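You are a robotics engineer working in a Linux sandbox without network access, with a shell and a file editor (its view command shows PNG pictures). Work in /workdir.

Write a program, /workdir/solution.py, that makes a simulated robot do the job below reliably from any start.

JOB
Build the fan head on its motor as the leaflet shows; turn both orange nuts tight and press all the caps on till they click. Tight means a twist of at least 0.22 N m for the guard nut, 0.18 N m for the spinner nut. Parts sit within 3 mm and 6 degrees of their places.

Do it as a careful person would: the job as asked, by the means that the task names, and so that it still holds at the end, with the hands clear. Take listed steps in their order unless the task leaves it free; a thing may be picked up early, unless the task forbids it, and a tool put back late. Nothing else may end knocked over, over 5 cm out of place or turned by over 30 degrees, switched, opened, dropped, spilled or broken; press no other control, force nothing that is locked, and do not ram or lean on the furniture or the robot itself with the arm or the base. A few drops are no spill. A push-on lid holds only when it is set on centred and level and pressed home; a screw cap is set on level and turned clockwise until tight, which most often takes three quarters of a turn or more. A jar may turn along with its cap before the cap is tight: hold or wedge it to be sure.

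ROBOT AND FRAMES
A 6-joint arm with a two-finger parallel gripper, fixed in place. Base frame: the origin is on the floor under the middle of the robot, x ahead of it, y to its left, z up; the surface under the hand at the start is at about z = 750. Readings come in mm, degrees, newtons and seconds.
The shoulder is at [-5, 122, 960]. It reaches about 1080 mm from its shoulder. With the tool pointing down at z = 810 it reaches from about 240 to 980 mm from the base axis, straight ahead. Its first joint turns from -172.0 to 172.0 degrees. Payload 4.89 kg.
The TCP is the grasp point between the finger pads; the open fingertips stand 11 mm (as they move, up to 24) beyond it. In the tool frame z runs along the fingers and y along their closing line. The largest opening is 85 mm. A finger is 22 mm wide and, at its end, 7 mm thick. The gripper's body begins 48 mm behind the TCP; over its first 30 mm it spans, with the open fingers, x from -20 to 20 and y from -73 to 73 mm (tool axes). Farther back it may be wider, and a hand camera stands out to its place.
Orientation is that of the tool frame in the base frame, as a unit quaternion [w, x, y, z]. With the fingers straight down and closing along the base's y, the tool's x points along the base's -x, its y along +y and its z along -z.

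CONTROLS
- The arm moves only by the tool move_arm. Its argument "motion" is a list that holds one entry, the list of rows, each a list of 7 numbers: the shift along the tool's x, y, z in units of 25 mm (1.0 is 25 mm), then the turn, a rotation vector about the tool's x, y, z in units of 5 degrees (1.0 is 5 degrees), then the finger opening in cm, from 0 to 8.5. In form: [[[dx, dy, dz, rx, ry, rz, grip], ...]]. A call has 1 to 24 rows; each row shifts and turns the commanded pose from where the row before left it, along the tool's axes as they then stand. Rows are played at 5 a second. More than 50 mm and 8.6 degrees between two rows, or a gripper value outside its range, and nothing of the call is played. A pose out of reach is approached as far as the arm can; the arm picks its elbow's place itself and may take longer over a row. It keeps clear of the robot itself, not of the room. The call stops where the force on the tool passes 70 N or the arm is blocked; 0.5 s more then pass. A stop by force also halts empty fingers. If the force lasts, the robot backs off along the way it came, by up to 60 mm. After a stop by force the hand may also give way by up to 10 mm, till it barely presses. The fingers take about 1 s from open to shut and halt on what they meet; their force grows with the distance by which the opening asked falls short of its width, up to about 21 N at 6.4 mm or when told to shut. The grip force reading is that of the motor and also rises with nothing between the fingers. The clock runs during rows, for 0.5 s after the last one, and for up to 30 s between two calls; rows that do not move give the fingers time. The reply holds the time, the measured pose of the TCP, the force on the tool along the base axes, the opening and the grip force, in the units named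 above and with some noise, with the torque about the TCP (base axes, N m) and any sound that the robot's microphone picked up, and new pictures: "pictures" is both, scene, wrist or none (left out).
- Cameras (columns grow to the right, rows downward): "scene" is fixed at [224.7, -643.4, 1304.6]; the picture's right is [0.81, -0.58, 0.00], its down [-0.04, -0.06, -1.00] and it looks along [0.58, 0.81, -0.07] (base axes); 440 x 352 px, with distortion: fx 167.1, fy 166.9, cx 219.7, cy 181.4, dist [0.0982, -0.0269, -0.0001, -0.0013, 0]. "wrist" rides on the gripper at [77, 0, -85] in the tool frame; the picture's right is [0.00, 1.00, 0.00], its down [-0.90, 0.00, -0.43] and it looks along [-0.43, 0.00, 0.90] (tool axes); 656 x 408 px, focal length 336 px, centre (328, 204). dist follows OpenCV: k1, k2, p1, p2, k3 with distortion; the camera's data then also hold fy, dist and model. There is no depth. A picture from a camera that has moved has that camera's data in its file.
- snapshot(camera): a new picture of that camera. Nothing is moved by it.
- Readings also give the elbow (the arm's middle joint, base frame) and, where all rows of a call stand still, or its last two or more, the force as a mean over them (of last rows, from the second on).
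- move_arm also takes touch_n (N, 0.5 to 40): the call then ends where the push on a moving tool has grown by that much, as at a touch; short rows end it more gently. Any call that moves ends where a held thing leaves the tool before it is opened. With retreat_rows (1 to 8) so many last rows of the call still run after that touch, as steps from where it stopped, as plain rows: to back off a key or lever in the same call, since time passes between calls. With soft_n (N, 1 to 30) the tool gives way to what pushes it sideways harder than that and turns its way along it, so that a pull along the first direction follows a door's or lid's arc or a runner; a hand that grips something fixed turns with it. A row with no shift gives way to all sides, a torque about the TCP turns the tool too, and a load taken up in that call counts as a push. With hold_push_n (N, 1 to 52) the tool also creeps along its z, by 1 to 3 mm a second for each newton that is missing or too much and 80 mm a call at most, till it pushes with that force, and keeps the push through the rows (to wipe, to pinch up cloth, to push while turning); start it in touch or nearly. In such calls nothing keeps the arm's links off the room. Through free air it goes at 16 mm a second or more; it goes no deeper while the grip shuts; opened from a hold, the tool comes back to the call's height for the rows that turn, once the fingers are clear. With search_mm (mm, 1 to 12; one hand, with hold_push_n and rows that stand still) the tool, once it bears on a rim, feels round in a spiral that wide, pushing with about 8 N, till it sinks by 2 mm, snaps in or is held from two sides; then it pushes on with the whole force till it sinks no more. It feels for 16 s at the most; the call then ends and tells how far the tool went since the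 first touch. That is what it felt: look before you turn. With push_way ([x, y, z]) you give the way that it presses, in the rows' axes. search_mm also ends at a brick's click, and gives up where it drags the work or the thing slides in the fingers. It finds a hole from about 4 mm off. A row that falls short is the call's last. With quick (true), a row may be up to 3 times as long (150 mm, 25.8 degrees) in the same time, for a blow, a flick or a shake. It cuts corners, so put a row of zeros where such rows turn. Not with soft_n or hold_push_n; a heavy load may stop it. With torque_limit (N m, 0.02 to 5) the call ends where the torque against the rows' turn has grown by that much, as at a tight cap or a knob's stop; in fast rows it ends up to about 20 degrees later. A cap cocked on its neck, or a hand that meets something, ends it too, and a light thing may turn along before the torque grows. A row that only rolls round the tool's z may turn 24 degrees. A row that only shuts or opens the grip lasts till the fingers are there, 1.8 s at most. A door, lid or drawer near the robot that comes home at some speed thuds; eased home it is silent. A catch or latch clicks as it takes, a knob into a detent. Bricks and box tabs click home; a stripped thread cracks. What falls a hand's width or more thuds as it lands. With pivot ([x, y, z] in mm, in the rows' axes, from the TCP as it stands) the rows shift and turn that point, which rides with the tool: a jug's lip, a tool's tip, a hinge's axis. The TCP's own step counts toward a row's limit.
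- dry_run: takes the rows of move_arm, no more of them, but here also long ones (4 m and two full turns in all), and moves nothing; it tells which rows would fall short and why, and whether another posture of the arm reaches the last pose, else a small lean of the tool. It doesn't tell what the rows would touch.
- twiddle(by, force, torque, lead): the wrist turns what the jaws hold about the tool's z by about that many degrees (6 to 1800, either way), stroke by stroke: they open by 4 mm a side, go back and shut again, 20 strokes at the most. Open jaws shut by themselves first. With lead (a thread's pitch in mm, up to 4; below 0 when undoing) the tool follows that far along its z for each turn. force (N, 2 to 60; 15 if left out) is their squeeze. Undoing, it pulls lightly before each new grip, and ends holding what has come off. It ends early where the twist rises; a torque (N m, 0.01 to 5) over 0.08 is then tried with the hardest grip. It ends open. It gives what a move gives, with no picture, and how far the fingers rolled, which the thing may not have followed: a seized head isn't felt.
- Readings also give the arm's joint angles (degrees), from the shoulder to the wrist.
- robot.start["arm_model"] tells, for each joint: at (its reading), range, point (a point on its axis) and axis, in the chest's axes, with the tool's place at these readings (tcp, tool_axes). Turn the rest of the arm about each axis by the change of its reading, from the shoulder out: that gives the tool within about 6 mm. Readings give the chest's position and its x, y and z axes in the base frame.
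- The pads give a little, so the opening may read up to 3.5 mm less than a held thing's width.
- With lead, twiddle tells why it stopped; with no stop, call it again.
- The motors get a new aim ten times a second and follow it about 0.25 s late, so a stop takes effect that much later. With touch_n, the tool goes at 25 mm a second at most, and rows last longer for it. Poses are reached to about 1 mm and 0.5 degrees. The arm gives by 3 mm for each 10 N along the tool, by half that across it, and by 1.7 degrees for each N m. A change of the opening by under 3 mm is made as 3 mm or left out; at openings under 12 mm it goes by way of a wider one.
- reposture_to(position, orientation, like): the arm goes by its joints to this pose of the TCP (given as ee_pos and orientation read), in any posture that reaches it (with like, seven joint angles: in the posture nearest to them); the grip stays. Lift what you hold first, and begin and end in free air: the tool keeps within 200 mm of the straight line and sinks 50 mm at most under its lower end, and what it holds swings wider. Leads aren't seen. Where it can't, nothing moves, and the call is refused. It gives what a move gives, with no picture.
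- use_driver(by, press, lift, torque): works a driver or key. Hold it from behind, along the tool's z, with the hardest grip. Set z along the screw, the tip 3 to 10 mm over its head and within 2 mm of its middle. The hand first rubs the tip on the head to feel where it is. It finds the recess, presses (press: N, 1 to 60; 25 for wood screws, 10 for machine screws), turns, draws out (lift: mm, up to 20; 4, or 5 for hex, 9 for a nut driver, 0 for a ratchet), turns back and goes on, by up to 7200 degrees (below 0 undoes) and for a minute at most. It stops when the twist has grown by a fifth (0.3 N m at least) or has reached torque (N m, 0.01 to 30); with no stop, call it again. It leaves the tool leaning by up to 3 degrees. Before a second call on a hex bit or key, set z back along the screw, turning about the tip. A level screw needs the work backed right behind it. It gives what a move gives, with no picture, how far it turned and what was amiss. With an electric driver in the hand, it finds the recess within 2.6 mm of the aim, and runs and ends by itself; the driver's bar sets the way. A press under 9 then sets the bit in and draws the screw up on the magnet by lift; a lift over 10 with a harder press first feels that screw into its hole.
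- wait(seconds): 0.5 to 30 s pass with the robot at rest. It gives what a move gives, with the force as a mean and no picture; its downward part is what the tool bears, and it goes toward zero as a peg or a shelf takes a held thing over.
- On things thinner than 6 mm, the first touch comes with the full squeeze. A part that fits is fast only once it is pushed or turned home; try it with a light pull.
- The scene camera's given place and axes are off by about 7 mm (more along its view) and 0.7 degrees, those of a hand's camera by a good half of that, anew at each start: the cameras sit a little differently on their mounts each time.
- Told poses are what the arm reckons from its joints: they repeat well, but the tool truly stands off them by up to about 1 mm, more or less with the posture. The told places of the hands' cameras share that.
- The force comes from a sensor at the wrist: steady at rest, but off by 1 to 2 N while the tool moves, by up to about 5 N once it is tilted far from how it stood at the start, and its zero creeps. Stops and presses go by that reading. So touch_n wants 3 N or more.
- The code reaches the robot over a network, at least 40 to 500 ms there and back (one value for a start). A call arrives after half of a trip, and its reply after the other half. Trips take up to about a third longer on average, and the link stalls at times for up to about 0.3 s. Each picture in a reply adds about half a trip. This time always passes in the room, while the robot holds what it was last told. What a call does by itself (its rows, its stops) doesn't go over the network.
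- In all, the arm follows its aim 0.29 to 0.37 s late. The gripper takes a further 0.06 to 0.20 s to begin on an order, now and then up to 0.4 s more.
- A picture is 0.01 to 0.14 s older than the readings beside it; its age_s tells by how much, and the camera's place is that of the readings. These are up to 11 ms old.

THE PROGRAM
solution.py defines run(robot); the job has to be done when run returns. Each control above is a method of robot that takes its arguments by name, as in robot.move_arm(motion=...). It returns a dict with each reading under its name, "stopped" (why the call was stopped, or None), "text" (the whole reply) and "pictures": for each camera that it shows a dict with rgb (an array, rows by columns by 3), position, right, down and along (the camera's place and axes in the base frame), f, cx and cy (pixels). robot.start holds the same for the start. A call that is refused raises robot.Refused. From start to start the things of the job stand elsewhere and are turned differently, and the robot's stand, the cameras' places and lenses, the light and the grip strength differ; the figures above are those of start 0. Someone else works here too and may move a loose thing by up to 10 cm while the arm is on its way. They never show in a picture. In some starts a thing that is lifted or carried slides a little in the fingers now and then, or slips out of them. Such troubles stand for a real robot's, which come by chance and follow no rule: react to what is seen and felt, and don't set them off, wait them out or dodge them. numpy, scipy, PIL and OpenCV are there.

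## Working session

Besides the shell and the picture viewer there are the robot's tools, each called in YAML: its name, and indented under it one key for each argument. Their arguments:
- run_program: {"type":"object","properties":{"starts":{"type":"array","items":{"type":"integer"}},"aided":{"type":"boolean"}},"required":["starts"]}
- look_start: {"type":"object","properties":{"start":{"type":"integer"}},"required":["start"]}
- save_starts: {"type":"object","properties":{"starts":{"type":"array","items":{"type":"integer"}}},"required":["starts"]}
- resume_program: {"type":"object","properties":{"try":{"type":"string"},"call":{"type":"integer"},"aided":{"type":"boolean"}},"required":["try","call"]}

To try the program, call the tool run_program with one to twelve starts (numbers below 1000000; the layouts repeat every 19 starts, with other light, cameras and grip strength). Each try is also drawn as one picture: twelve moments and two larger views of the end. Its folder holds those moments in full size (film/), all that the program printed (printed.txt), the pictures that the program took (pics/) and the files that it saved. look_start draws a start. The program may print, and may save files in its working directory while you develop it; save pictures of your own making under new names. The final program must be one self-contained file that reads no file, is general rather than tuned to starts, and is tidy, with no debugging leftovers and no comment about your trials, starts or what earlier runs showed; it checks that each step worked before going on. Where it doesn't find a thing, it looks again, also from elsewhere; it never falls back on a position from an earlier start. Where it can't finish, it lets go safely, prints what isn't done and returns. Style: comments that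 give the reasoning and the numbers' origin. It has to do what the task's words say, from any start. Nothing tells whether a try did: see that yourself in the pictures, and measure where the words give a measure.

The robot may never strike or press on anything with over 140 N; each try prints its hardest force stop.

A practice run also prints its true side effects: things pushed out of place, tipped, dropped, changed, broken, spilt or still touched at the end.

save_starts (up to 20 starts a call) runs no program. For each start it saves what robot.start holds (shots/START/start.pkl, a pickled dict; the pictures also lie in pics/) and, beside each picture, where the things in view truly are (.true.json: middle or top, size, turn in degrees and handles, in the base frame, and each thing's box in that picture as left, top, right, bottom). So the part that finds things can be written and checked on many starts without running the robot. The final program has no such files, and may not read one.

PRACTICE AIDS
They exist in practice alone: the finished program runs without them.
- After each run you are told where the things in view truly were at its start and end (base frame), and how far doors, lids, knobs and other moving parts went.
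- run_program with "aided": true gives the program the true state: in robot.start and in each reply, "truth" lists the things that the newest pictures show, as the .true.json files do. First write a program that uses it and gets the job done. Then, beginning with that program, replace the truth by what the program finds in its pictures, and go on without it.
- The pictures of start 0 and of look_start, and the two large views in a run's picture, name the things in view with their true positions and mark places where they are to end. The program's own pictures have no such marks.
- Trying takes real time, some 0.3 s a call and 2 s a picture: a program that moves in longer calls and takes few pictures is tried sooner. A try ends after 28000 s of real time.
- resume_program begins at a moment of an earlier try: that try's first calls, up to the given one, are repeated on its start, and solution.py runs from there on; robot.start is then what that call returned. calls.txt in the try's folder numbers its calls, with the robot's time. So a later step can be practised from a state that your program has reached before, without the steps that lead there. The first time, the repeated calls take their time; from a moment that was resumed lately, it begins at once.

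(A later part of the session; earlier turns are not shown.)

```bash
cd /workdir && cat src/a_geom.py src/b_arm.py src/c_view.py
```

```text
"""Builds the fan head on its motor, in the order of the leaflet.

Units are mm, degrees, newtons and seconds; places are in the base frame unless said otherwise.
"""
from dataclasses import dataclass
from functools import lru_cache

import cv2
import numpy as np
from scipy.spatial.transform import Rotation

# ------------------------------------------------------------------------------------ geometry

EX, EY, UP = np.eye(3)
FLAT = np.array([1.0, 1.0, 0.0])
FINGERS_DOWN = np.diag([-1.0, 1.0, -1.0])


def turn(vector):
    """The matrix of a rotation vector."""
    return Rotation.from_rotvec(np.array(vector, float), degrees=True).as_matrix()


def turn_of(matrix):
    """The rotation vector of a matrix."""
    return Rotation.from_matrix(matrix).as_rotvec(degrees=True)


def norm(vectors):
    return np.linalg.norm(vectors, axis=-1)


def unit(vectors):
    return vectors / np.maximum(norm(vectors), 1e-9)[..., None]


def heading(angles):
    """Level unit vectors at these angles from the x axis."""
    a = np.radians(angles)
    return np.stack([np.cos(a), np.sin(a), 0 * a], -1)


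def azimuth(vector):
    return np.degrees(np.arctan2(vector[1], vector[0]))


def wrap(angle, period=360.0):
    return (angle + period / 2) % period - period / 2


def apart(a, b):
    """Distance as seen from above."""
    return norm((a - b)[..., :2])


def slope(axis):
    """Angle of a unit vector from straight up."""
    return np.degrees(np.arccos(np.clip(axis[2], -1, 1)))


def lean_to(axis):
    """The shortest rotation vector that takes 'up' to this unit vector."""
    return unit(np.cross(UP, axis) + 1e-7 * EX) * slope(axis)


def hand_turn(yaw, pitch=0.0):
    """Fingers down with the camera looking toward yaw; a pitch swings the fingertips that way too."""
    return turn(yaw * UP) @ FINGERS_DOWN @ turn(-pitch * EY)


class Pose:
    """A place p and an orientation R."""

    def __init__(self, p=(0, 0, 0), R=None):
        self.p = np.array(p, float)
        self.R = np.eye(3) if R is None else R

    def __call__(self, points):
        return np.asarray(points, float) @ self.R.T + self.p

    def __matmul__(self, other):
        return Pose(self(other.p), self.R @ other.R)

    def __add__(self, shift):
        return Pose(self.p + shift, self.R)

    def inverse(self):
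        return Pose(-self.R.T @ self.p, self.R.T)

    def nudged(self, step):
        """Shifted by step[:3] and turned by step[3:], in its own axes."""
        return self @ Pose(step[:3], turn(step[3:]))

    def at_height(self, z):
        return Pose([self.p[0], self.p[1], z], self.R)

    @property
    def axis(self):
        return self.R[:, 2]

    @property
    def yaw(self):
        return azimuth(self.R[:, 0])


# ------------------------------------------------------------------------------------- the arm

# Link lengths, from arm_model with the joints set square.
SHOULDER = np.array([60.0, 0.0, 960.0])
UPPER_ARM, FOREARM, SIDE_OFFSET, WRIST_LINK, WRIST_TO_TCP = 425.0, 392.0, 134.0, 100.0, 242.0
STRETCH = 813.0   # shoulder to wrist with the elbow still bent by 11 degrees
ROLL = 165.0      # the last joint ends at 175
WIDE, SHUT = 85.0, 0.0
HALF_FINGER = 11.0


def wrist(pose):
    """The wrist's two joint centres and the first joint's angle for a pose of the tool."""
    outer = pose.p - WRIST_TO_TCP * pose.axis
    swing = azimuth(outer - SHOULDER) - np.degrees(np.arcsin(min(1.0, SIDE_OFFSET / apart(outer, SHOULDER))))
    inner = outer - WRIST_LINK * unit(np.cross(pose.axis, heading(swing + 90)))
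    return outer, inner, swing


def stretch(pose):
    return norm(wrist(pose)[1] - SHOULDER)


def roll(pose):
    """The last joint's angle. It grows as the tool turns clockwise, seen from above."""
    outer, inner, _ = wrist(pose)
    back = unit(inner - outer)
    return np.degrees(np.arctan2(pose.R[:, 0] @ np.cross(pose.axis, back), pose.R[:, 0] @ back))


def reachable(pose):
    """Whether the arm gets there with some bend to spare for small corrections."""
    return 200 < stretch(pose) <= STRETCH - 6 and abs(roll(pose)) <= ROLL


def within_reach(pose):
    """The same place, with the fingers leaning outward as far as it takes to get there."""
    outward = turn(-0.5 * heading(azimuth(pose.p - SHOULDER) + 90))
    for _ in range(90):
        if stretch(pose) <= STRETCH:
            break
        pose = Pose(pose.p, outward @ pose.R)
    return pose


def fingertip(opening):
    """How far the tips stand beyond the TCP: the arc of a 57 mm link, fitted to touches at five openings."""
    return np.sqrt(57.15 ** 2 - (opening / 2 - 5.6) ** 2) - 33.6


def lowest_corner(hand, opening):
    """The height of the lowest corner of the pads."""
    return hand([[x, 0, fingertip(opening)] for x in (-HALF_FINGER, HALF_FINGER)])[:, 2].min()


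def lean_and_yaw(pose):
    """An orientation as a lean and a yaw, the yaw counted within the last joint's range."""
    lean = lean_to(-pose.axis)
    yaw = azimuth((turn(-lean) @ pose.R @ FINGERS_DOWN)[:, 0])
    middle = wrist(pose)[2] - roll(pose)
    return lean, middle + wrap(yaw - middle)


def between(a, b, step, swing):
    """Poses from a to b, at most step (mm) and swing (degrees) apart, easing in and out."""
    (lean_a, yaw_a), (lean_b, yaw_b) = lean_and_yaw(a), lean_and_yaw(b)
    mixed = min(swing, 7.0)   # the limit is 8.6 degrees; the rest is kept for within_reach
    rows = max(norm(b.p - a.p) / step, norm(lean_b - lean_a) / mixed, 1e-3)
    # Rows that only roll may turn 24 degrees, so what does not fit in on the way is rolled halfway.
    free = np.sqrt(max((max(rows, 3) * mixed) ** 2 - norm(lean_b - lean_a) ** 2, 0))
    along = yaw_b - yaw_a if swing <= mixed else np.clip(yaw_b - yaw_a, -free, free)
    rolled = yaw_b - yaw_a - along
    rows = max(rows, np.hypot(along, norm(lean_b - lean_a)) / mixed)
    ramp = [0.35] if step > 16 and norm(b.p - a.p) > 16 else []
    shares = ramp + [1.0] * int(np.ceil(rows - 2 * sum(ramp))) + ramp
    shares = np.cumsum(shares) / np.sum(shares)
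    half, rolls = (len(shares) + 1) // 2, int(np.ceil(abs(rolled) / swing))
    stations = [(s, 0.0) for s in shares[:half]]
    stations += [(shares[half - 1], rolled * (i + 1) / rolls) for i in range(rolls)]
    stations += [(s, rolled) for s in shares[half:]]
    return [within_reach(Pose(a.p + s * (b.p - a.p),
                              turn(lean_a + s * (lean_b - lean_a)) @ hand_turn(yaw_a + s * along + extra)))
            for s, extra in stations]


class Trouble(Exception):
    """A step did not go as planned."""


class Arm:
    """Moves the tool to poses in the base frame and keeps the newest readings."""

    def __init__(self, robot):
        self.robot = robot
        self.asked = WIDE
        self.clicks = 0
        self.note(robot.start)

    def note(self, reply):
        w, x, y, z = reply["orientation"]
        self.reply = reply
        self.pose = Pose(reply["ee_pos"], Rotation.from_quat([x, y, z, w]).as_matrix())
        self.opening = reply["opening"]
        self.stopped = reply["stopped"] or ""
        self.clicks += any(sound in str(reply.get("heard")) for sound in ("snap", "click"))

    def row(self, shift=(0, 0, 0), rotation=(0, 0, 0)):
        return [float(x) / 25 for x in shift] + [float(x) / 5 for x in rotation] + [float(self.asked) / 10]

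    def play(self, rows, **options):
        """Plays rows, 24 to a call, until one is stopped."""
        for first in range(0, len(rows), 24):
            last = first + 24 >= len(rows)
            given = {k: v for k, v in options.items() if last or k != "pictures"}
            self.note(self.robot.move_arm(motion=[rows[first:first + 24]], **given))
            if self.stopped:
                break

    def rows_between(self, now, goal, step, swing):
        rows = []
        for pose in between(now, goal, step, swing):
            change = now.inverse() @ pose
            rotation = turn_of(change.R)
            if norm(change.p) < 1e-6 and norm(rotation[:2]) < 1e-3:
                rows.append(self.row(rotation=rotation[2] * UP))
            else:
                n = max(1, int(np.ceil(norm(rotation) / 8.5)))
                rows += [self.row(turn(-rotation * i / n) @ change.p / n, rotation / n) for i in range(n)]
            now = pose
        return rows

    def follow(self, *legs, swing=23.5, rest=0, **options):
        """Goes through legs, each a finger opening or a pose with its mm per row, then rests for so many rows."""
        rows, now = [], self.pose
        for leg in legs:
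            if np.isscalar(leg):
                self.asked = min(leg, WIDE)
                rows.append(self.row())
            else:
                goal = within_reach(leg[0])
                rows += self.rows_between(now, goal, leg[1], swing)
                now = goal
        self.play(rows + [self.row()] * rest, **options)
        if self.stopped and "touch_n" not in options:
            raise Trouble("the arm was " + self.stopped)

    def feel(self, *legs, slack=0.0):
        """Goes down until the tool touches something; gives how far it stays above the last pose.

        The force reading is rough in motion, so a touch counts only if it comes again at the same height.
        """
        short = np.inf
        for _ in range(4):
            self.follow(*legs, touch_n=3)
            legs, before, short = legs[-1:], short, self.pose.p[2] - legs[-1][0].p[2]
            if not self.stopped or short < slack or short > before - 0.7:
                break
        return short


# ------------------------------------------------------------------------------------ pictures

def finger_pieces(opening):
    """The fingers as convex pieces in the tool frame: pad, knuckle and links of each."""
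    y, z = opening / 2, fingertip(opening)
    pad = [(y, z), (y + 7, z), (y + 15, z - 18), (y + 15, z - 40), (y, z - 40)]
    outer_link = [(y + 1, z - 39), (y + 31, z - 45), (70, -80), (6, -80)]
    inner_link = [(y + 1, z - 42), (y + 13, z - 42), (19, -80), (6, -80)]
    return [np.array([(x, side * b, c) for b, c in section for x in (-half, half)])
            for section, half in ((pad, 9.0), (outer_link, 12.0), (inner_link, 18.0)) for side in (-1, 1)]


def told_mount(arm):
    picture = arm.reply["pictures"]["wrist"]
    axes = np.array([picture["right"], picture["down"], picture["along"]]).T
    return arm.pose.inverse() @ Pose(picture["position"], turn(turn_of(axes)))


class View:
    """One picture of the wrist camera. mount is the camera's pose in the tool frame."""

    def __init__(self, arm, mount):
        picture = arm.reply["pictures"]["wrist"]
        self.hand, self.camera = arm.pose, arm.pose @ mount
        self.focal = picture["f"]
        self.centre = np.array([picture["cx"], picture["cy"]]) - 0.5
        self.rgb = cv2.GaussianBlur(np.asarray(picture["rgb"], np.float32), (0, 0), 0.7)
        self.free = np.zeros(self.rgb.shape[:2], np.uint8)
        self.free[3:-3, 3:-3] = 1
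        for piece in finger_pieces(arm.opening):
            self.hide(arm.pose(piece))

    def hide(self, points):
        """Takes the part of the picture that a convex body covers out of use."""
        if self.camera.inverse()(points)[:, 2].max() > 0:
            hull = cv2.convexHull(self.project(points).round().astype(np.int32))
            cv2.fillConvexPoly(self.free, hull, 0)
            cv2.polylines(self.free, [hull], True, 0, 4)

    def pixels(self, points):
        """Where points given in the camera's frame appear."""
        return points[..., :2] / np.maximum(points[..., 2:], 5.0) * self.focal + self.centre

    def project(self, points):
        return self.pixels(self.camera.inverse()(points))

    def colours(self, pixels):
        return self.read(self.rgb, pixels, cv2.INTER_LINEAR)

    def shows(self, pixels):
        return self.read(self.free, pixels, cv2.INTER_NEAREST) > 0

    @staticmethod
    def read(image, pixels, method):
        if not pixels.size:
            return np.zeros(pixels.shape[:-1] + image.shape[2:])
        table = np.float32(pixels).reshape(len(pixels), -1, 2)
        values = cv2.remap(image, table, None, method, borderMode=cv2.BORDER_REPLICATE)
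        return values.reshape(pixels.shape[:-1] + image.shape[2:])
```

```bash
cd /workdir && cat src/d_fit.py src/e_shapes.py
```

```text
# ------------------------------------------------------------------- matching outlines to edges

# Weights on log colour: whatever the light's strength or cast, a part reads about 1 above the tray.
TEAL, ORANGE, GOLD, BLUE = np.array([[-2, 1.2, 0.8], [2.5, -2.5, 0], [0, 1.4, -1.4], [-2.5, 0, 2.5]], np.float32)
# In the hand's shadow a black cap is hardly darker than its ground, but it is greyer.
LIGHT, DARK, GREY, ANY = np.array([[0.3, 1.2, 2.1], [-2.8, -1, 0.8], [-6, -0.3, 5.5], [0, 0, 0]], np.float32)
SAMPLES = np.random.default_rng(0).uniform(-1, 1, (1500, 12))
SAMPLES *= np.linspace(0, 1, len(SAMPLES))[:, None] ** 0.3


def stands_out(inside, outside, tints):
    """How far two colours differ the way the tint says; ANY takes a difference in brightness either way."""
    ratio = np.log((inside + 10) / (outside + 10))
    return np.where(tints.any(axis=-1), np.einsum("...c,...c", ratio, tints), np.abs(ratio @ LIGHT))


def cross(a, b):
    return a[..., 0] * b[..., 1] - a[..., 1] * b[..., 0]


class Outline:
    """The silhouette of convex pieces taken together or, for a hole, the view through all its rings."""

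    def __init__(self, tint, *pieces, hole=False, behind=(), spacing=4.0):
        self.tint, self.pieces, self.hole, self.behind, self.spacing = tint, pieces, hole, behind, spacing

    def trace(self, view, seen):
        """Points on the outline and its normals in the picture; seen is the pose in the camera's frame."""
        hulls = []
        for piece in (*self.pieces, *self.behind):
            pixels = view.pixels(seen(piece))
            order = cv2.convexHull(np.float32(pixels), returnPoints=False)[:, 0]
            order = np.append(order, order[0])
            hulls.append((piece[order], pixels[order], np.diff(pixels[order], axis=0)))
        points, normals = [], []
        for corners, pixels, sides in hulls[:len(self.pieces)]:
            run = np.append(0, np.cumsum(norm(sides))) + 1e-6 * np.arange(len(pixels))
            count = int(np.clip(run[-1] / self.spacing, 8, 120))
            side, share = np.divmod(np.interp((np.arange(count) + 0.5) / count * run[-1], run, range(len(run))), 1)
            side = side.astype(int)
            on = corners[side] + share[:, None] * (corners[side + 1] - corners[side])
            at = view.pixels(seen(on))
            keep = np.ones(count, bool)
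            for _, other, other_sides in hulls:
                if other is not pixels:
                    depth = cross(unit(other_sides), at[:, None] - other[:-1]).min(axis=1)
                    keep &= depth > 0 if self.hole else depth < -0.5
            points.append(on[keep])
            normals.append(unit(sides[side[keep]][:, ::-1]) * ((-1, 1) if self.hole else (1, -1)))
        points = np.vstack(points)
        return points, np.vstack(normals), np.tile(self.tint, (len(points), 1))


def trace(shape, view, seen):
    """Points, normals and tints of a shape, which is a list of outlines."""
    return [np.vstack(column) for column in zip(*(outline.trace(view, seen) for outline in shape))]


class Edges:
    """How much each place across a shape's outline looks like its edge, from 0 to 1."""

    def __init__(self, shape, view, seen, reach):
        points, normals, tints = trace(shape, view, seen)
        pixels = view.pixels(seen(points))
        shown = view.shows(pixels)
        self.view, self.points, self.normals, self.pixels = view, points[shown], normals[shown], pixels[shown]
        self.steps = np.arange(-round(2 * reach), round(2 * reach) + 1) / 2
        self.contrast = self.strength = np.zeros((0, len(self.steps)))
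        if len(self.points):
            wide = np.arange(-3, len(self.steps) + 3) / 2 + self.steps[0]
            across = self.pixels[:, None] + wide[:, None] * self.normals[:, None]
            colours = view.colours(across)
            right_way = np.clip(4 * stands_out(colours[:, :-6], colours[:, 6:], tints[shown, None]), 0, 1)
            self.contrast = norm(colours[:, 5:-1] - colours[:, 1:-5])
            relative = self.contrast / (norm(colours[:, 5:-1] + colours[:, 1:-5]) / 2 + 30)
            self.strength = relative / (relative + 0.08) * (0.3 + 0.7 * right_way * view.shows(across[:, 3:-3]))

    def offsets(self, seen):
        """How far the outline moves along its normals if the shape is at this pose instead."""
        return ((self.view.pixels(seen(self.points)) - self.pixels) * self.normals).sum(axis=1)

    def score(self, offsets):
        index = np.clip(np.rint(2 * (offsets - self.steps[0])).astype(int), 0, len(self.steps) - 1)
        return self.strength[np.arange(len(self.points)), index].sum(axis=-1)

    def nearest(self, spread):
        """For each point the offset and the strength of the best edge close by."""
        before, here, after = self.contrast[:, :-2], self.contrast[:, 1:-1], self.contrast[:, 2:]
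        peaks = self.strength[:, 1:-1] * ((here >= before) & (here > after))
        best = np.arange(len(here)), (peaks * np.exp(-0.5 * (self.steps[1:-1] / spread) ** 2)).argmax(axis=1)
        fraction = (after - before)[best] / np.maximum(2 * (2 * here - before - after)[best], 1e-6)
        return self.steps[1:-1][best[1]] + np.clip(fraction, -0.5, 0.5) / 2, peaks[best]


def adjust(shape, views, seen, leeway):
    """Finds the values, each within about its leeway of zero, at which the shape fits the pictures best.

    seen(values, view) is the shape's pose in the camera's frame. Also gives the share of the outline
    that then lies on an edge.
    """
    leeway = np.array(leeway, float)
    basis = np.diag(leeway)[leeway > 0]
    x, quality = np.zeros(len(basis)), 0.0
    # Wide rounds try many values at once and keep the best; the narrow ones are least squares.
    for width, spread in ((1, 0), (0.5, 0), (0.2, 0), (0, 2), (0, 1.5), (0, 1), (0, 1)):
        trials = SAMPLES[:, :len(x)] * width
        scores, normal, pull, count, quality = 0.0, 4 * np.eye(len(x)), -4 * x, 0, 0.0
        for view in views:
            pose = seen(x @ basis, view)
            edges = Edges(shape, view, pose, 4 + 30 * width)
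            slopes = np.array([edges.offsets(seen(x @ basis + 0.01 * step, view)) * 100 for step in basis])
            count += len(edges.points)
            if width:
                scores = scores + edges.score(trials @ slopes)
            else:
                miss, strength = edges.nearest(spread)
                weight = strength ** 2 / (1 + (2 * miss / spread) ** 2)
                normal, pull = normal + slopes * weight @ slopes.T, pull + slopes * weight @ miss
                quality += (strength * np.exp(-0.5 * (miss / 0.9) ** 2)).sum()
        if count < 8:
            return x @ basis, 0.0
        if width:
            x = x + trials[np.argmax(scores / count - 0.02 * ((x + trials) ** 2).sum(axis=1))]
        else:
            x, quality = x + np.linalg.solve(normal, pull), quality / count
    return x @ basis, quality


def fit(shape, views, guess, leeway):
    """The pose near a guess that fits the pictures, and its quality; leeway is in the guess's own axes."""
    step, quality = adjust(shape, views, lambda step, view: view.camera.inverse() @ guess.nudged(step), leeway)
    return guess.nudged(step), quality


def likeness(shape, views, pose, shifts, margin=2.5, most=48):
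    """For each shift of a pose, how well the colours a margin inside and outside the outline suit it."""
    total, count = np.zeros(len(shifts)), np.zeros(len(shifts))
    for view in views:
        seen = view.camera.inverse() @ pose
        if seen.p[2] < 40 or np.any(np.abs(view.pixels(seen.p) - view.centre) > view.centre + 60):
            continue
        traced = trace(shape, view, seen)
        points, normals, tints = (column[::1 + len(column) // most] for column in traced)
        pixels = view.pixels(seen(points) + (shifts @ view.camera.R)[:, None])
        out = normals * max(2.0, margin * view.focal / seen.p[2])
        shown = view.shows(pixels + out) & view.shows(pixels - out)
        suits = stands_out(view.colours(pixels - out), view.colours(pixels + out), tints)
        total += (np.clip(suits, -0.5, 1) * shown).mean(axis=1)
        count += shown.mean(axis=1)
    return total / np.maximum(count + 0.1, min(0.6 * len(views), 1.1))


# ---------------------------------------------------------------------------------- the things

def ring(radius, z, at=np.zeros(3), sides=36):
    return at + radius * heading(np.arange(sides) * 360 / sides) + z * UP


def lathe(*profile, at=np.zeros(3), sides=36):
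    return np.vstack([ring(radius, z, at, sides) for radius, z in profile])


def box(xs, ys, zs, yaw=0.0):
    return np.array([(x, y, z) for x in xs for y in ys for z in zs]) @ turn(yaw * UP).T


def bore(tint, radius, low, high, at=np.zeros(3)):
    return Outline(tint, ring(radius, low, at), ring(radius, high, at), hole=True)


def blade():
    """A vane's blade: half its width along its length, pitched by 22 degrees with a slight twist."""
    x = np.array([19.1, 22.3, 26.4, 31.2, 36.5, 42.1, 47.8, 53.3, 58.4, 62.9, 66.6, 69.3, 71.0, 71.6])
    half = np.array([4.2, 9.4, 15.4, 21.6, 26.0, 28.0, 28.1, 27.1, 24.7, 21.3, 17.0, 12.0, 7.0, 1.8])
    across = half[:, None] * heading(22.2 - 0.19 * (x - 45))[:, [2, 0, 1]]
    return np.vstack([x[:, None] * EX + side * across + z * UP for side in (-1, 1) for z in (-5.1, -3.9)])


def spokes(angles, distance, top, radius):
    return [(*(distance * heading(a))[:2], top, radius) for a in angles]


@dataclass(eq=False)
class Kind:
    """A kind of part. Its frame has z up from the middle of its underside."""
    name: str
    radius: float
    height: float
    shape: list
    width: float = 0.0    # between the pads
    tips: float = 0.0     # the fingertips reach down to this height on it
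    seat: float = 0.0     # its height over the tray once it is put on
    plunge: float = 0.0   # how far it slides down to its seat after it meets its shaft, pins or socket
    period: float = 0.0   # it looks the same after this turn; 0 where its turn does not matter
    count: int = 1
    afar: list = None     # the shape to scan for from high up, where it is not the whole one
    bulk: list = None     # upright cylinders (x, y, top, radius) that cover it, where one will not do


SIX, FIVE = np.arange(0, 360, 60), np.arange(0, 360, 72)
PIN_CIRCLE, SOCKET_CIRCLE = 111.3, 16.5

# Sizes are fitted to the parts' edges in close pictures from several sides; the seats add up from them.
MOTOR = Kind("motor", 60, 150, [
    Outline(LIGHT, lathe((43, 88), (42.4, 89.4), (41, 90)), behind=[lathe((43, 76), (43, 50))]),
    Outline(ANY, lathe((15.9, 90), (15.9, 107))),
    Outline(ANY, lathe((3.9, 112), (3.9, 148.1))),
    Outline(BLUE, np.vstack([box((-59.7, 59.7), (-59.7, 59.7), (2, 12.3)), box((-58.2, 58.2), (-58.2, 58.2), [13.8])]),
            behind=[lathe((46, 90), (56, 30), (56, 10))], spacing=6)],
    period=90, bulk=[(0, 0, 30, 56), (0, 0, 90, 46), (0, 0, 108, 16), (0, 0, 150, 4), *spokes((0, 180), 34, 99, 4)])
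REAR_GUARD = Kind("rear guard", 119, 52, [
    Outline(LIGHT, lathe((101.5, 25), (101.5, 38.7), sides=72),
            *[box((100, 118.8), (-8, 8), (36.2, 38.7), a) for a in SIX]),
    Outline(LIGHT, ring(97.8, 25, sides=72), ring(97.8, 38.7, sides=72), hole=True),
    Outline(LIGHT, lathe((42.8, 0.3), (42.8, 3.3))), bore(LIGHT, 16.8, 0.3, 3.3),
    *[bore(LIGHT, 3.9, 0.3, 3.3, 34 * heading(a)) for a in SIX]],
    width=21.5, tips=28, seat=90, plunge=18, period=60,
    bulk=[(0, 0, 3, 102), *spokes(range(0, 360, 20), 82, 39, 21), *spokes(SIX, PIN_CIRCLE, 48, 9)])
FRONT_GUARD = Kind("front guard", 119, 51, [
    Outline(LIGHT, ring(101.5, 1.9, sides=72),
            *[np.vstack([lathe((7.4, 0), (7.4, 3), at=111 * heading(a), sides=16), box([100], (-7.4, 7.4), (0, 3), a)])
              for a in SIX]),
    Outline(LIGHT, lathe((25, 37.4), (25, 48.9), (22, 51))),
    *[bore(LIGHT, 3.9, 0, 3, PIN_CIRCLE * heading(a)) for a in SIX]],
    width=50, tips=41, seat=129.5, plunge=13, period=60,
    bulk=[(0, 0, 14, 102), (0, 0, 24, 98), (0, 0, 33, 89), (0, 0, 40, 74), (0, 0, 51, 25), (0, 0, 57, 6),
          *spokes(SIX, 111, 3, 8)])
WASHER = Kind("guard washer", 25, 3, [
    Outline(GREY + DARK / 3, lathe((24.9, -0.4), (24.9, 2.6))), bore(GREY + DARK / 3, 17.3, -0.4, 2.6)],
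    width=49, tips=-1.5, seat=93, plunge=15)
GUARD_NUT = Kind("guard nut", 25, 14, [
    Outline(ORANGE, lathe((24.4, -0.3), (24.4, 13.7))), bore(ORANGE, 16.6, -0.3, 13.7)],
    width=49.5, tips=5, seat=103, plunge=5)
COLLAR = Kind("drive collar", 9.5, 6, [
    Outline(GOLD, lathe((9, 0), (9.6, 0.6), (9.6, 5.4), (9, 6))), Outline(ANY, ring(4, 6))],
    width=19, tips=0.5, seat=112, plunge=38)
HUB = Kind("vane hub", 26, 16, [
    Outline(DARK, lathe((25.8, 0), (25.8, 16))), Outline(DARK, ring(4.2, 16)),
    *[Outline(DARK, ring(5, 16, SOCKET_CIRCLE * heading(a)), box((18, 25.8), (-1.95, 1.95), [16], a), spacing=3)
      for a in FIVE]],
    width=51.6, tips=4, seat=118, plunge=32, period=72)
DISC = Kind("clamp disc", 26, 5, [Outline(2 * LIGHT, lathe((25.9, 0.1), (25.9, 4.9))), Outline(DARK, ring(4.2, 4.5))],
            width=52, tips=-0.5, seat=134, plunge=16)
SPINNER = Kind("spinner nut", 15, 22, [
    Outline(ORANGE, lathe((14.8, 0.6), (14.8, 14.5), (12, 19.2), (8, 21.6), (3, 22.4)))],
    width=29.6, tips=3, seat=146, plunge=4)
RIM_CAP = Kind("rim cap", 7, 14, [
    Outline(GREY, lathe((6.7, 0.1), (6.7, 11.7), (4, 13.6), (1, 14.1)), spacing=3),
    Outline(ANY, ring(6.7, 11.7), spacing=5)],
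    width=13.6, tips=5, seat=134, plunge=8, count=6, afar=[Outline(DARK, lathe((6.7, 0), (6.7, 13)))])
HUB_CAP = Kind("hub cap", 19, 10.5, [Outline(TEAL, lathe((19.1, 0.1), (19.1, 6.2), (15.8, 10.5)))],
               width=38, tips=1, seat=182, plunge=5)
# A vane's frame is at the top of its peg instead, with x toward the blade.
VANE = Kind("vane", 4.5, 0, [
    Outline(TEAL, lathe((4.5, 0), (4.5, -11.3)), box((0, 24.2), (-1.4, 1.4), (0, -11.3)), blade(), spacing=3)],
    width=9, tips=-4.3, seat=134, plunge=11.3, period=360, count=5, afar=[Outline(TEAL, ring(25.5, 12))],
    bulk=[(0, 0, 0, 4.5), (12, 0, 0, 3), (45, 0, -1, 28), (46, 9, 7, 19)])
BLADE_MIDDLE = np.array([46.0, 0.0, -4.5])
# The parts, those that are easiest to tell first.
PARTS = [REAR_GUARD, FRONT_GUARD, VANE, GUARD_NUT, SPINNER, HUB_CAP, HUB, WASHER, COLLAR, RIM_CAP, DISC]


@dataclass(eq=False)
class Thing:
    kind: Kind
    pose: Pose
    quality: float = 0.0

    @property
    def middle(self):
        return self.pose(BLADE_MIDDLE if self.kind is VANE else self.kind.height / 2 * UP)

    @property
    def corners(self):
        return self.pose(np.vstack([piece for outline in self.kind.shape for piece in outline.pieces]))

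    @property
    def lying(self):
        return slope(self.pose.axis) > 60
```

```bash
cd /workdir && cat src/f_room.py src/g_find.py src/h_plan.py
```

```text
# ---------------------------------------------------------------------------- room for the hand

# The tray in the motor's frame: x along its length, y away from the vanes' blocks, z from its floor.
TRAY_LOW, TRAY_HIGH, TABLE = np.array([-430.0, -215.0]), np.array([430.0, 125.0]), -8.0
STANDS = [(-155, 70, 9.0), (-155, -85, 8.0), (155, -10, 9.0), (365, -164, 6.0)]
BLOCKS = [(x, -196, 21.0) for x in (-140, -70, 0, 70, 140)]


def on_ground(tray, places):
    """These places, let down onto the table, the tray or a stand."""
    local = tray.inverse()(places)
    local[..., 2] = np.where(((local[..., :2] > TRAY_LOW) & (local[..., :2] < TRAY_HIGH)).all(axis=-1), 0, TABLE)
    for stand in STANDS:
        local[..., 2] = np.where(apart(local, np.array(stand)) < 14, stand[2], local[..., 2])
    return tray(local)


def prism(frame, x, y, top, radius=0.0, half=(0, 0)):
    """An upright obstacle, as a row of numbers: a rectangle of these half sizes, widened by a radius."""
    return [*frame([x, y, top]), *heading(frame.yaw)[:2], *half, radius]


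def woodwork(tray):
    """The tray's rim, the vanes' blocks and the washer's two rails."""
    (x, y), (long, wide) = (TRAY_LOW + TRAY_HIGH) / 2, (TRAY_HIGH - TRAY_LOW) / 2 - 3
    rim = [prism(tray, x, y + side * wide, 4.5, 3, (long, 0)) for side in (-1, 1)]
    rim += [prism(tray, x + side * long, y, 4.5, 3, (0, wide)) for side in (-1, 1)]
    return rim + [prism(tray, *block, half=(11, 11)) for block in BLOCKS] + [prism(tray, *STANDS[0], half=(12, 25))]


def leaflet(tray):
    """The leaflet leans back somewhere behind the tray, so that whole side is kept clear."""
    return [prism(tray, 100, 220 + 0.7 * top, top + 40, half=(330, 60)) for top in range(0, 240, 40)]


def prisms(things):
    rows = []
    for thing in things:
        kind = thing.kind
        if kind.bulk:
            rows += [prism(thing.pose, *cylinder) for cylinder in kind.bulk]
        else:
            corners = thing.corners - thing.middle
            rows.append(prism(Pose(thing.middle), 0, 0, corners[:, 2].max(), norm(corners[:, :2]).max()))
    return rows


def gaps(points, obstacles):
    """Each point's distance from the nearest obstacle; below zero inside one."""
    x, y, top, cos, sin, long, wide, radius = np.asarray(obstacles).T
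    dx, dy, above = points[:, 0, None] - x, points[:, 1, None] - y, points[:, 2, None] - top
    along, across = np.abs(dx * cos + dy * sin) - long, np.abs(dy * cos - dx * sin) - wide

    def joint(a, b):
        return np.where((a > 0) & (b > 0), np.hypot(a, b), np.maximum(a, b))

    return joint(joint(along, across) - radius, above).min(axis=1)


@lru_cache
def hand_balls(opening):
    """The hand as balls (x, y, z, radius) in the tool frame.

    The tips are drawn 2 mm short: heights are known well, and the hand feels its way down.
    """
    y, z = opening / 2, fingertip(opening)
    finger = [(x, y + out, z - back, 0) for x in np.linspace(-HALF_FINGER, HALF_FINGER, 5)
              for out, back in ((0, 2), (7, 2), (0, 12), (12, 12), (0, 22), (15, 22))]
    finger += [(0, y + 9, z - 34, 14), (0, y + 14, z - 50, 19), (0, max(y + 11, 30), -62, 22)]
    body = [(0, 0, -70, 28), (0, 0, -98, 42), (0, 0, -135, 46), (0, 0, -180, 52), (0, 0, -242, 65), (82, 0, -98, 30)]
    return np.array(body + [(x, side * b, c, radius) for x, b, c, radius in finger for side in (-1, 1)])


def out_of_sight(place, hand, obstacles):
    """Whether something stands between the camera and a place."""
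    return gaps(np.linspace(place, hand([77, 0, -85]), 24)[7:], obstacles).min() < 6


def crowding(hand, opening, obstacles):
    """A cost that grows as the hand comes within 6 mm of something.

    The hand comes and goes from straight above, so a pose that is free has a free way too.
    """
    balls = hand_balls(opening)
    gap = (gaps(hand(balls[:, :3]), obstacles) - balls[:, 3]).min()
    return 0.3 * max(0.0, 6 - gap) ** 2 if gap > -4 else np.inf


# ------------------------------------------------------------------------------ finding things

HERE = np.zeros((1, 3))
SEEN = 0.3   # fits of a lower quality are chance


def grid(xs, ys):
    return np.stack(np.meshgrid(xs, ys, [0.0]), axis=-1)[:, :, 0]


def scan(shape, views, frame, low, high, settle, margin=2.5):
    """Tries a shape all over a rectangle of a frame and gives the likely places, the best first."""
    step, tile = 1.2 * margin, 30
    places = settle(frame(grid(*(np.arange(a, b + step, step) for a, b in zip(low, high)))))
    scores = np.zeros(places.shape[:2], np.float32)
    for i in range(0, places.shape[0], tile):
        for j in range(0, places.shape[1], tile):
            block = places[i:i + tile, j:j + tile]
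            middle = block.mean(axis=(0, 1))
            scores[i:i + tile, j:j + tile] = likeness(
                shape, views, Pose(middle, frame.R), block.reshape(-1, 3) - middle, margin).reshape(block.shape[:2])
    peaks = (scores >= cv2.dilate(scores, np.ones((7, 7), np.uint8))) & (scores > 0.15)
    return places[peaks][np.argsort(-scores[peaks])]


def facing(views, place, most=3):
    """The nearest views that show a place."""
    inside = [v for v in views if np.all(np.abs(v.project(place) - v.centre) < v.centre - 4)]
    shown = [v for v in inside if v.shows(v.project(place[None]))[0]]
    return sorted(shown or inside, key=lambda v: norm(v.camera.p - place))[:most]


def judge(kind, views, guess, leeway, shape=None):
    """Fits a part. Its quality needs both sharp edges along the outline and the right colours across it."""
    shape = shape or kind.shape
    pose, sharp = fit(shape, views, guess, leeway)
    return Thing(kind, pose, np.sqrt(sharp * max(0.0, likeness(shape, views, pose, HERE, 1.0, 200)[0])))


def best_guess(kind, views, guesses):
    around = grid([-3, 0, 3], [-3, 0, 3]).reshape(-1, 3)
    scores = np.array([likeness(kind.shape, views, guess, around, 1.5, 200) for guess in guesses])
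    best, shift = np.unravel_index(scores.argmax(), scores.shape)
    return guesses[best] + around[shift]


def on_its_side(kind, place, yaw):
    return Pose(place + kind.radius * UP - kind.height / 2 * heading(yaw), turn(yaw * UP) @ turn(90 * EY))


def recognise(kind, views, place):
    """The best fit of a part that rests at about this place, however it is turned."""
    views = facing(views, place + kind.height / 2 * UP)
    if kind is VANE:
        # On its block a vane droops by 9 degrees, or tips on until its blade lies on the tray.
        attitudes = [(turn(9 * EY), 16), (turn(21 * EY) @ turn(-20 * EX), 11)]
        guesses = [Pose(place + z * UP, turn(yaw * UP) @ R) @ Pose(-BLADE_MIDDLE)
                   for R, z in attitudes for yaw in range(0, 360, 10)]
        return judge(kind, views, best_guess(kind, views[:1], guesses), (5, 7, 4, 8, 6, 8))
    step = 400 / kind.radius if kind.period else 0
    guesses = [Pose(place, turn(yaw * UP)) for yaw in np.arange(0, kind.period or 1, step or 1)]
    found = judge(kind, views, best_guess(kind, views, guesses), (4, 4, 0.3, 0, 0, step))
    if kind is RIM_CAP:
        for yaw in range(0, 360, 45):
            lying = judge(kind, views, on_its_side(kind, found.pose.p, yaw), (0.3, 2, 2, 25, 0, 0))
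            if lying.quality > found.quality:
                found = lying
    return found


def find_motor(view, floor):
    """The best fit of the motor in one view, with its base at this height."""
    under = view.camera.p + view.camera.axis * (floor - view.camera.p[2]) / view.camera.axis[2]
    guesses = [Pose(place, turn(yaw * UP)) for yaw in range(0, 90, 15)
               for place in scan(MOTOR.shape, [view], Pose(under, turn(yaw * UP)), (-400, -400), (400, 400),
                                 lambda places: places, 5)[:1]]
    return max([judge(MOTOR, [view], guess, (6, 6, 0, 0, 0, 10)) for guess in guesses],
               key=lambda thing: thing.quality, default=Thing(MOTOR, Pose()))


def find_tray(views, motor):
    """Of the four ways that the motor's square base allows, the one that puts the tray's wooden rim where it is seen."""
    xs, ys = zip(TRAY_LOW + 6, TRAY_HIGH - 6)
    rim = [(x, y, 4, 0, np.sign(y)) for x in np.linspace(*xs, 80) for y in ys]
    rim = np.array(rim + [(x, y, 4, np.sign(x), 0) for x in xs for y in np.linspace(*ys, 30)])
    outward = np.pad(rim[:, 3:], ((0, 0), (0, 1)))

    def suits(tray):
        total = 0.0
        for view in views:
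            wood, floor = (view.project(tray(rim[:, :3] + way * outward)) for way in (3, -10))
            contrast = stands_out(view.colours(wood), view.colours(floor), -BLUE)
            total += np.clip(contrast - 0.2, -0.5, 0.5)[view.shows(wood) & view.shows(floor)].sum()
        return total

    return max((motor @ Pose(R=turn(yaw * UP)) for yaw in range(0, 360, 90)), key=suits)


def find_kind(kind, wanted, views, tray, known, mistaken):
    """The best places for so many parts of a kind, where there is room for them among the known things."""
    margin = {VANE: 5.0, DISC: 1.5}.get(kind, 2.5)   # the disc has the tray's colour and only a narrow shadow
    places = scan(kind.afar or kind.shape, views, tray, TRAY_LOW - 50, TRAY_HIGH + (90, 30),
                  lambda places: on_ground(tray, places), margin)
    places = places[gaps(places, prisms(thing for thing in known if thing.pose.p[2] < tray.p[2] + 60)) > 0.7 * kind.radius - 4]
    things = [recognise(kind, views, place) for place in places[:12 if kind is DISC else wanted + 4]]
    for thing in things:
        thing.quality *= 0.75 ** sum(m.kind is kind and apart(m.middle, thing.middle) < 8 for m in mistaken)
    found = []
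    for thing in sorted(things, key=lambda thing: -thing.quality):
        if thing.quality > SEEN and all(apart(other.middle, thing.middle) > 11 for other in found):
            found.append(thing)
    return found[:wanted]


def find_parts(views, tray, built, mistaken):
    """All parts that are not built in yet. What is known is blanked out, so that it is not taken for something else."""
    def blank(bodies):
        for body in bodies:
            for view in views:
                view.hide(body)

    blank(thing.corners for thing in built)
    loose = []
    for kind in PARTS:
        wanted = kind.count - sum(thing.kind is kind for thing in built)
        found = find_kind(kind, wanted, views, tray, built + loose, mistaken) if wanted else []
        blank(thing.corners for thing in found)
        if kind is VANE:
            blank(tray(box((x - 12, x + 12), (y - 11, y + 24), (0, top))) for x, y, top in BLOCKS)
        loose += found
    return loose


# ------------------------------------------------------------------------------ choosing a grip

LOOK_RISE = 55.0   # from this far above a grip, the camera sees the part clear of the fingers
LET_GO = 8.0       # the fingers open by this much to let go


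@dataclass
class Plan:
    thing: Thing
    held: Pose       # the thing in the tool frame
    opening: float   # on the way down
    goal: Pose
    cost: float

    def hand_at(self, pose):
        return pose @ self.held.inverse()


def hover_rise(kind):
    """How far over its seat a held part is looked at: clear of all, even if it hangs askew by 15 degrees."""
    return kind.plunge + 10 + 0.27 * kind.radius


def resting(hand, kind, goal):
    """The hand's last pose over a seat. Thin parts drop the last bit, as the tips must stay above the seat."""
    return hand + max(0.0, goal.p[2] + 0.7 - lowest_corner(hand, kind.width)) * UP


def grips(thing):
    """Ways to take a thing, each as a cost and the hand's pose."""
    kind, frames, tips, floor = thing.kind, [thing.pose], thing.kind.tips, min(1.0, thing.kind.tips - 0.7)
    yaws, pitches, offsets, usual = range(0, 360, 15), range(-35, 36, 5), (0, -3, 3, -6, 6, -8, 8), 0
    if kind is REAR_GUARD:
        # Its wires give no hold; a tab's end and the rim's inner wall do.
        frames = [thing.pose @ Pose(108.7 * heading(a), turn(a * UP)) for a in SIX]
        yaws, pitches, offsets = (90, -90), (0, -10, 10), (0,)
    elif kind is VANE:
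        yaws, pitches, offsets = (0, 180), range(-15, 16, 5), (-4, 0, 4)
    elif thing.lying:
        # Taken across its axis with the hand leaning toward its top, it can be stood up by leaning the other way.
        frames = [Pose(thing.middle - kind.radius * UP + 2 * thing.pose.axis, turn(azimuth(thing.pose.axis) * UP))]
        yaws, pitches, offsets, usual, tips = (0,), (-45, -55, -65), (-HALF_FINGER,), -55, floor
    for frame in frames:
        for yaw in yaws:
            for pitch in pitches:
                R = hand_turn(yaw, pitch)
                for offset in offsets:
                    # The part's axis crosses the pads' ends at this offset. A leaning pad has to stay higher.
                    hand = Pose(tips * UP - R @ (offset, 0, fingertip(kind.width)), R)
                    rise = max(0.0, floor - lowest_corner(hand, kind.width))
                    cost = 0.15 * abs(pitch - usual) + 0.05 * offset ** 2 + 0.3 * rise ** 2
                    yield cost + 3 * (kind is VANE and yaw > 0), frame @ (hand + rise * UP)


def alike(kind, goal):
    """The goal in all turns at which the part fits."""
    return [goal @ Pose(R=turn(yaw * UP)) for yaw in np.arange(0, 360, kind.period or 15)]


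def placings(kind, held, goals, obstacles):
    """The ways to bring a part that is held like this to one of the goals: cost, roll and pose of the hand."""
    for goal in goals:
        hand = goal @ held.inverse()
        if reachable(hand) and reachable(hand + (kind.plunge + 3) * UP):
            yield crowding(resting(hand, kind, goal), kind.width + LET_GO, obstacles), roll(hand), hand


def best_plan(thing, goals, obstacles, now, limit=np.inf):
    """The cheapest way to take a thing and bring it to one of the goals, if there is one under the limit."""
    kind, best, ends, rolled = thing.kind, None, {}, roll(now)
    for cost, hand in sorted(grips(thing), key=lambda option: option[0]):
        if cost >= limit:
            break
        held = hand.inverse() @ thing.pose
        grip = (*held.p.round(1), *(held.R.flatten() if kind.period else held.axis).round(2))
        if grip not in ends:
            ends[grip] = list(placings(kind, held, goals, obstacles))
        if not any(cost + end[0] < limit for end in ends[grip]) or not reachable(hand + 15 * UP):
            continue
        tight, spare = min((crowding(hand, kind.width + spare, obstacles) + 0.4 * (12 - spare), spare) for spare in (12, 7))
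        taken, above = roll(hand), within_reach(hand + LOOK_RISE * UP)
        cost += tight + crowding(above, WIDE, obstacles) + 6 * out_of_sight(thing.middle, above, obstacles)
        cost += abs(taken - rolled) / 200
        for crowded, placed, end in ends[grip]:
            # A guard swings wide as it turns, so turns cost more the larger the part is.
            total = cost + crowded + abs(placed - taken) * max(kind.radius, 25) / 5000
            if total < limit:
                best, limit = Plan(thing, held, kind.width + spare, end @ held, total), total
    return best


def free_places(thing, tray, obstacles):
    """Places on the tray with room for a part and the fingers, away from under the guards; the nearest first."""
    places = tray(grid(*(np.arange(low, high, 15) for low, high in zip(TRAY_LOW, TRAY_HIGH))).reshape(-1, 3))
    reach = norm((thing.corners - thing.pose.p)[:, :2]).max()
    room = gaps(places, obstacles + [prism(tray, 0, 0, 10, 150)] + [prism(tray, *stand, 26) for stand in STANDS]) - reach
    costs = apart(places, thing.pose.p) + 30 * np.maximum(0, 22 - room)
    return places[np.argsort(costs)]
```

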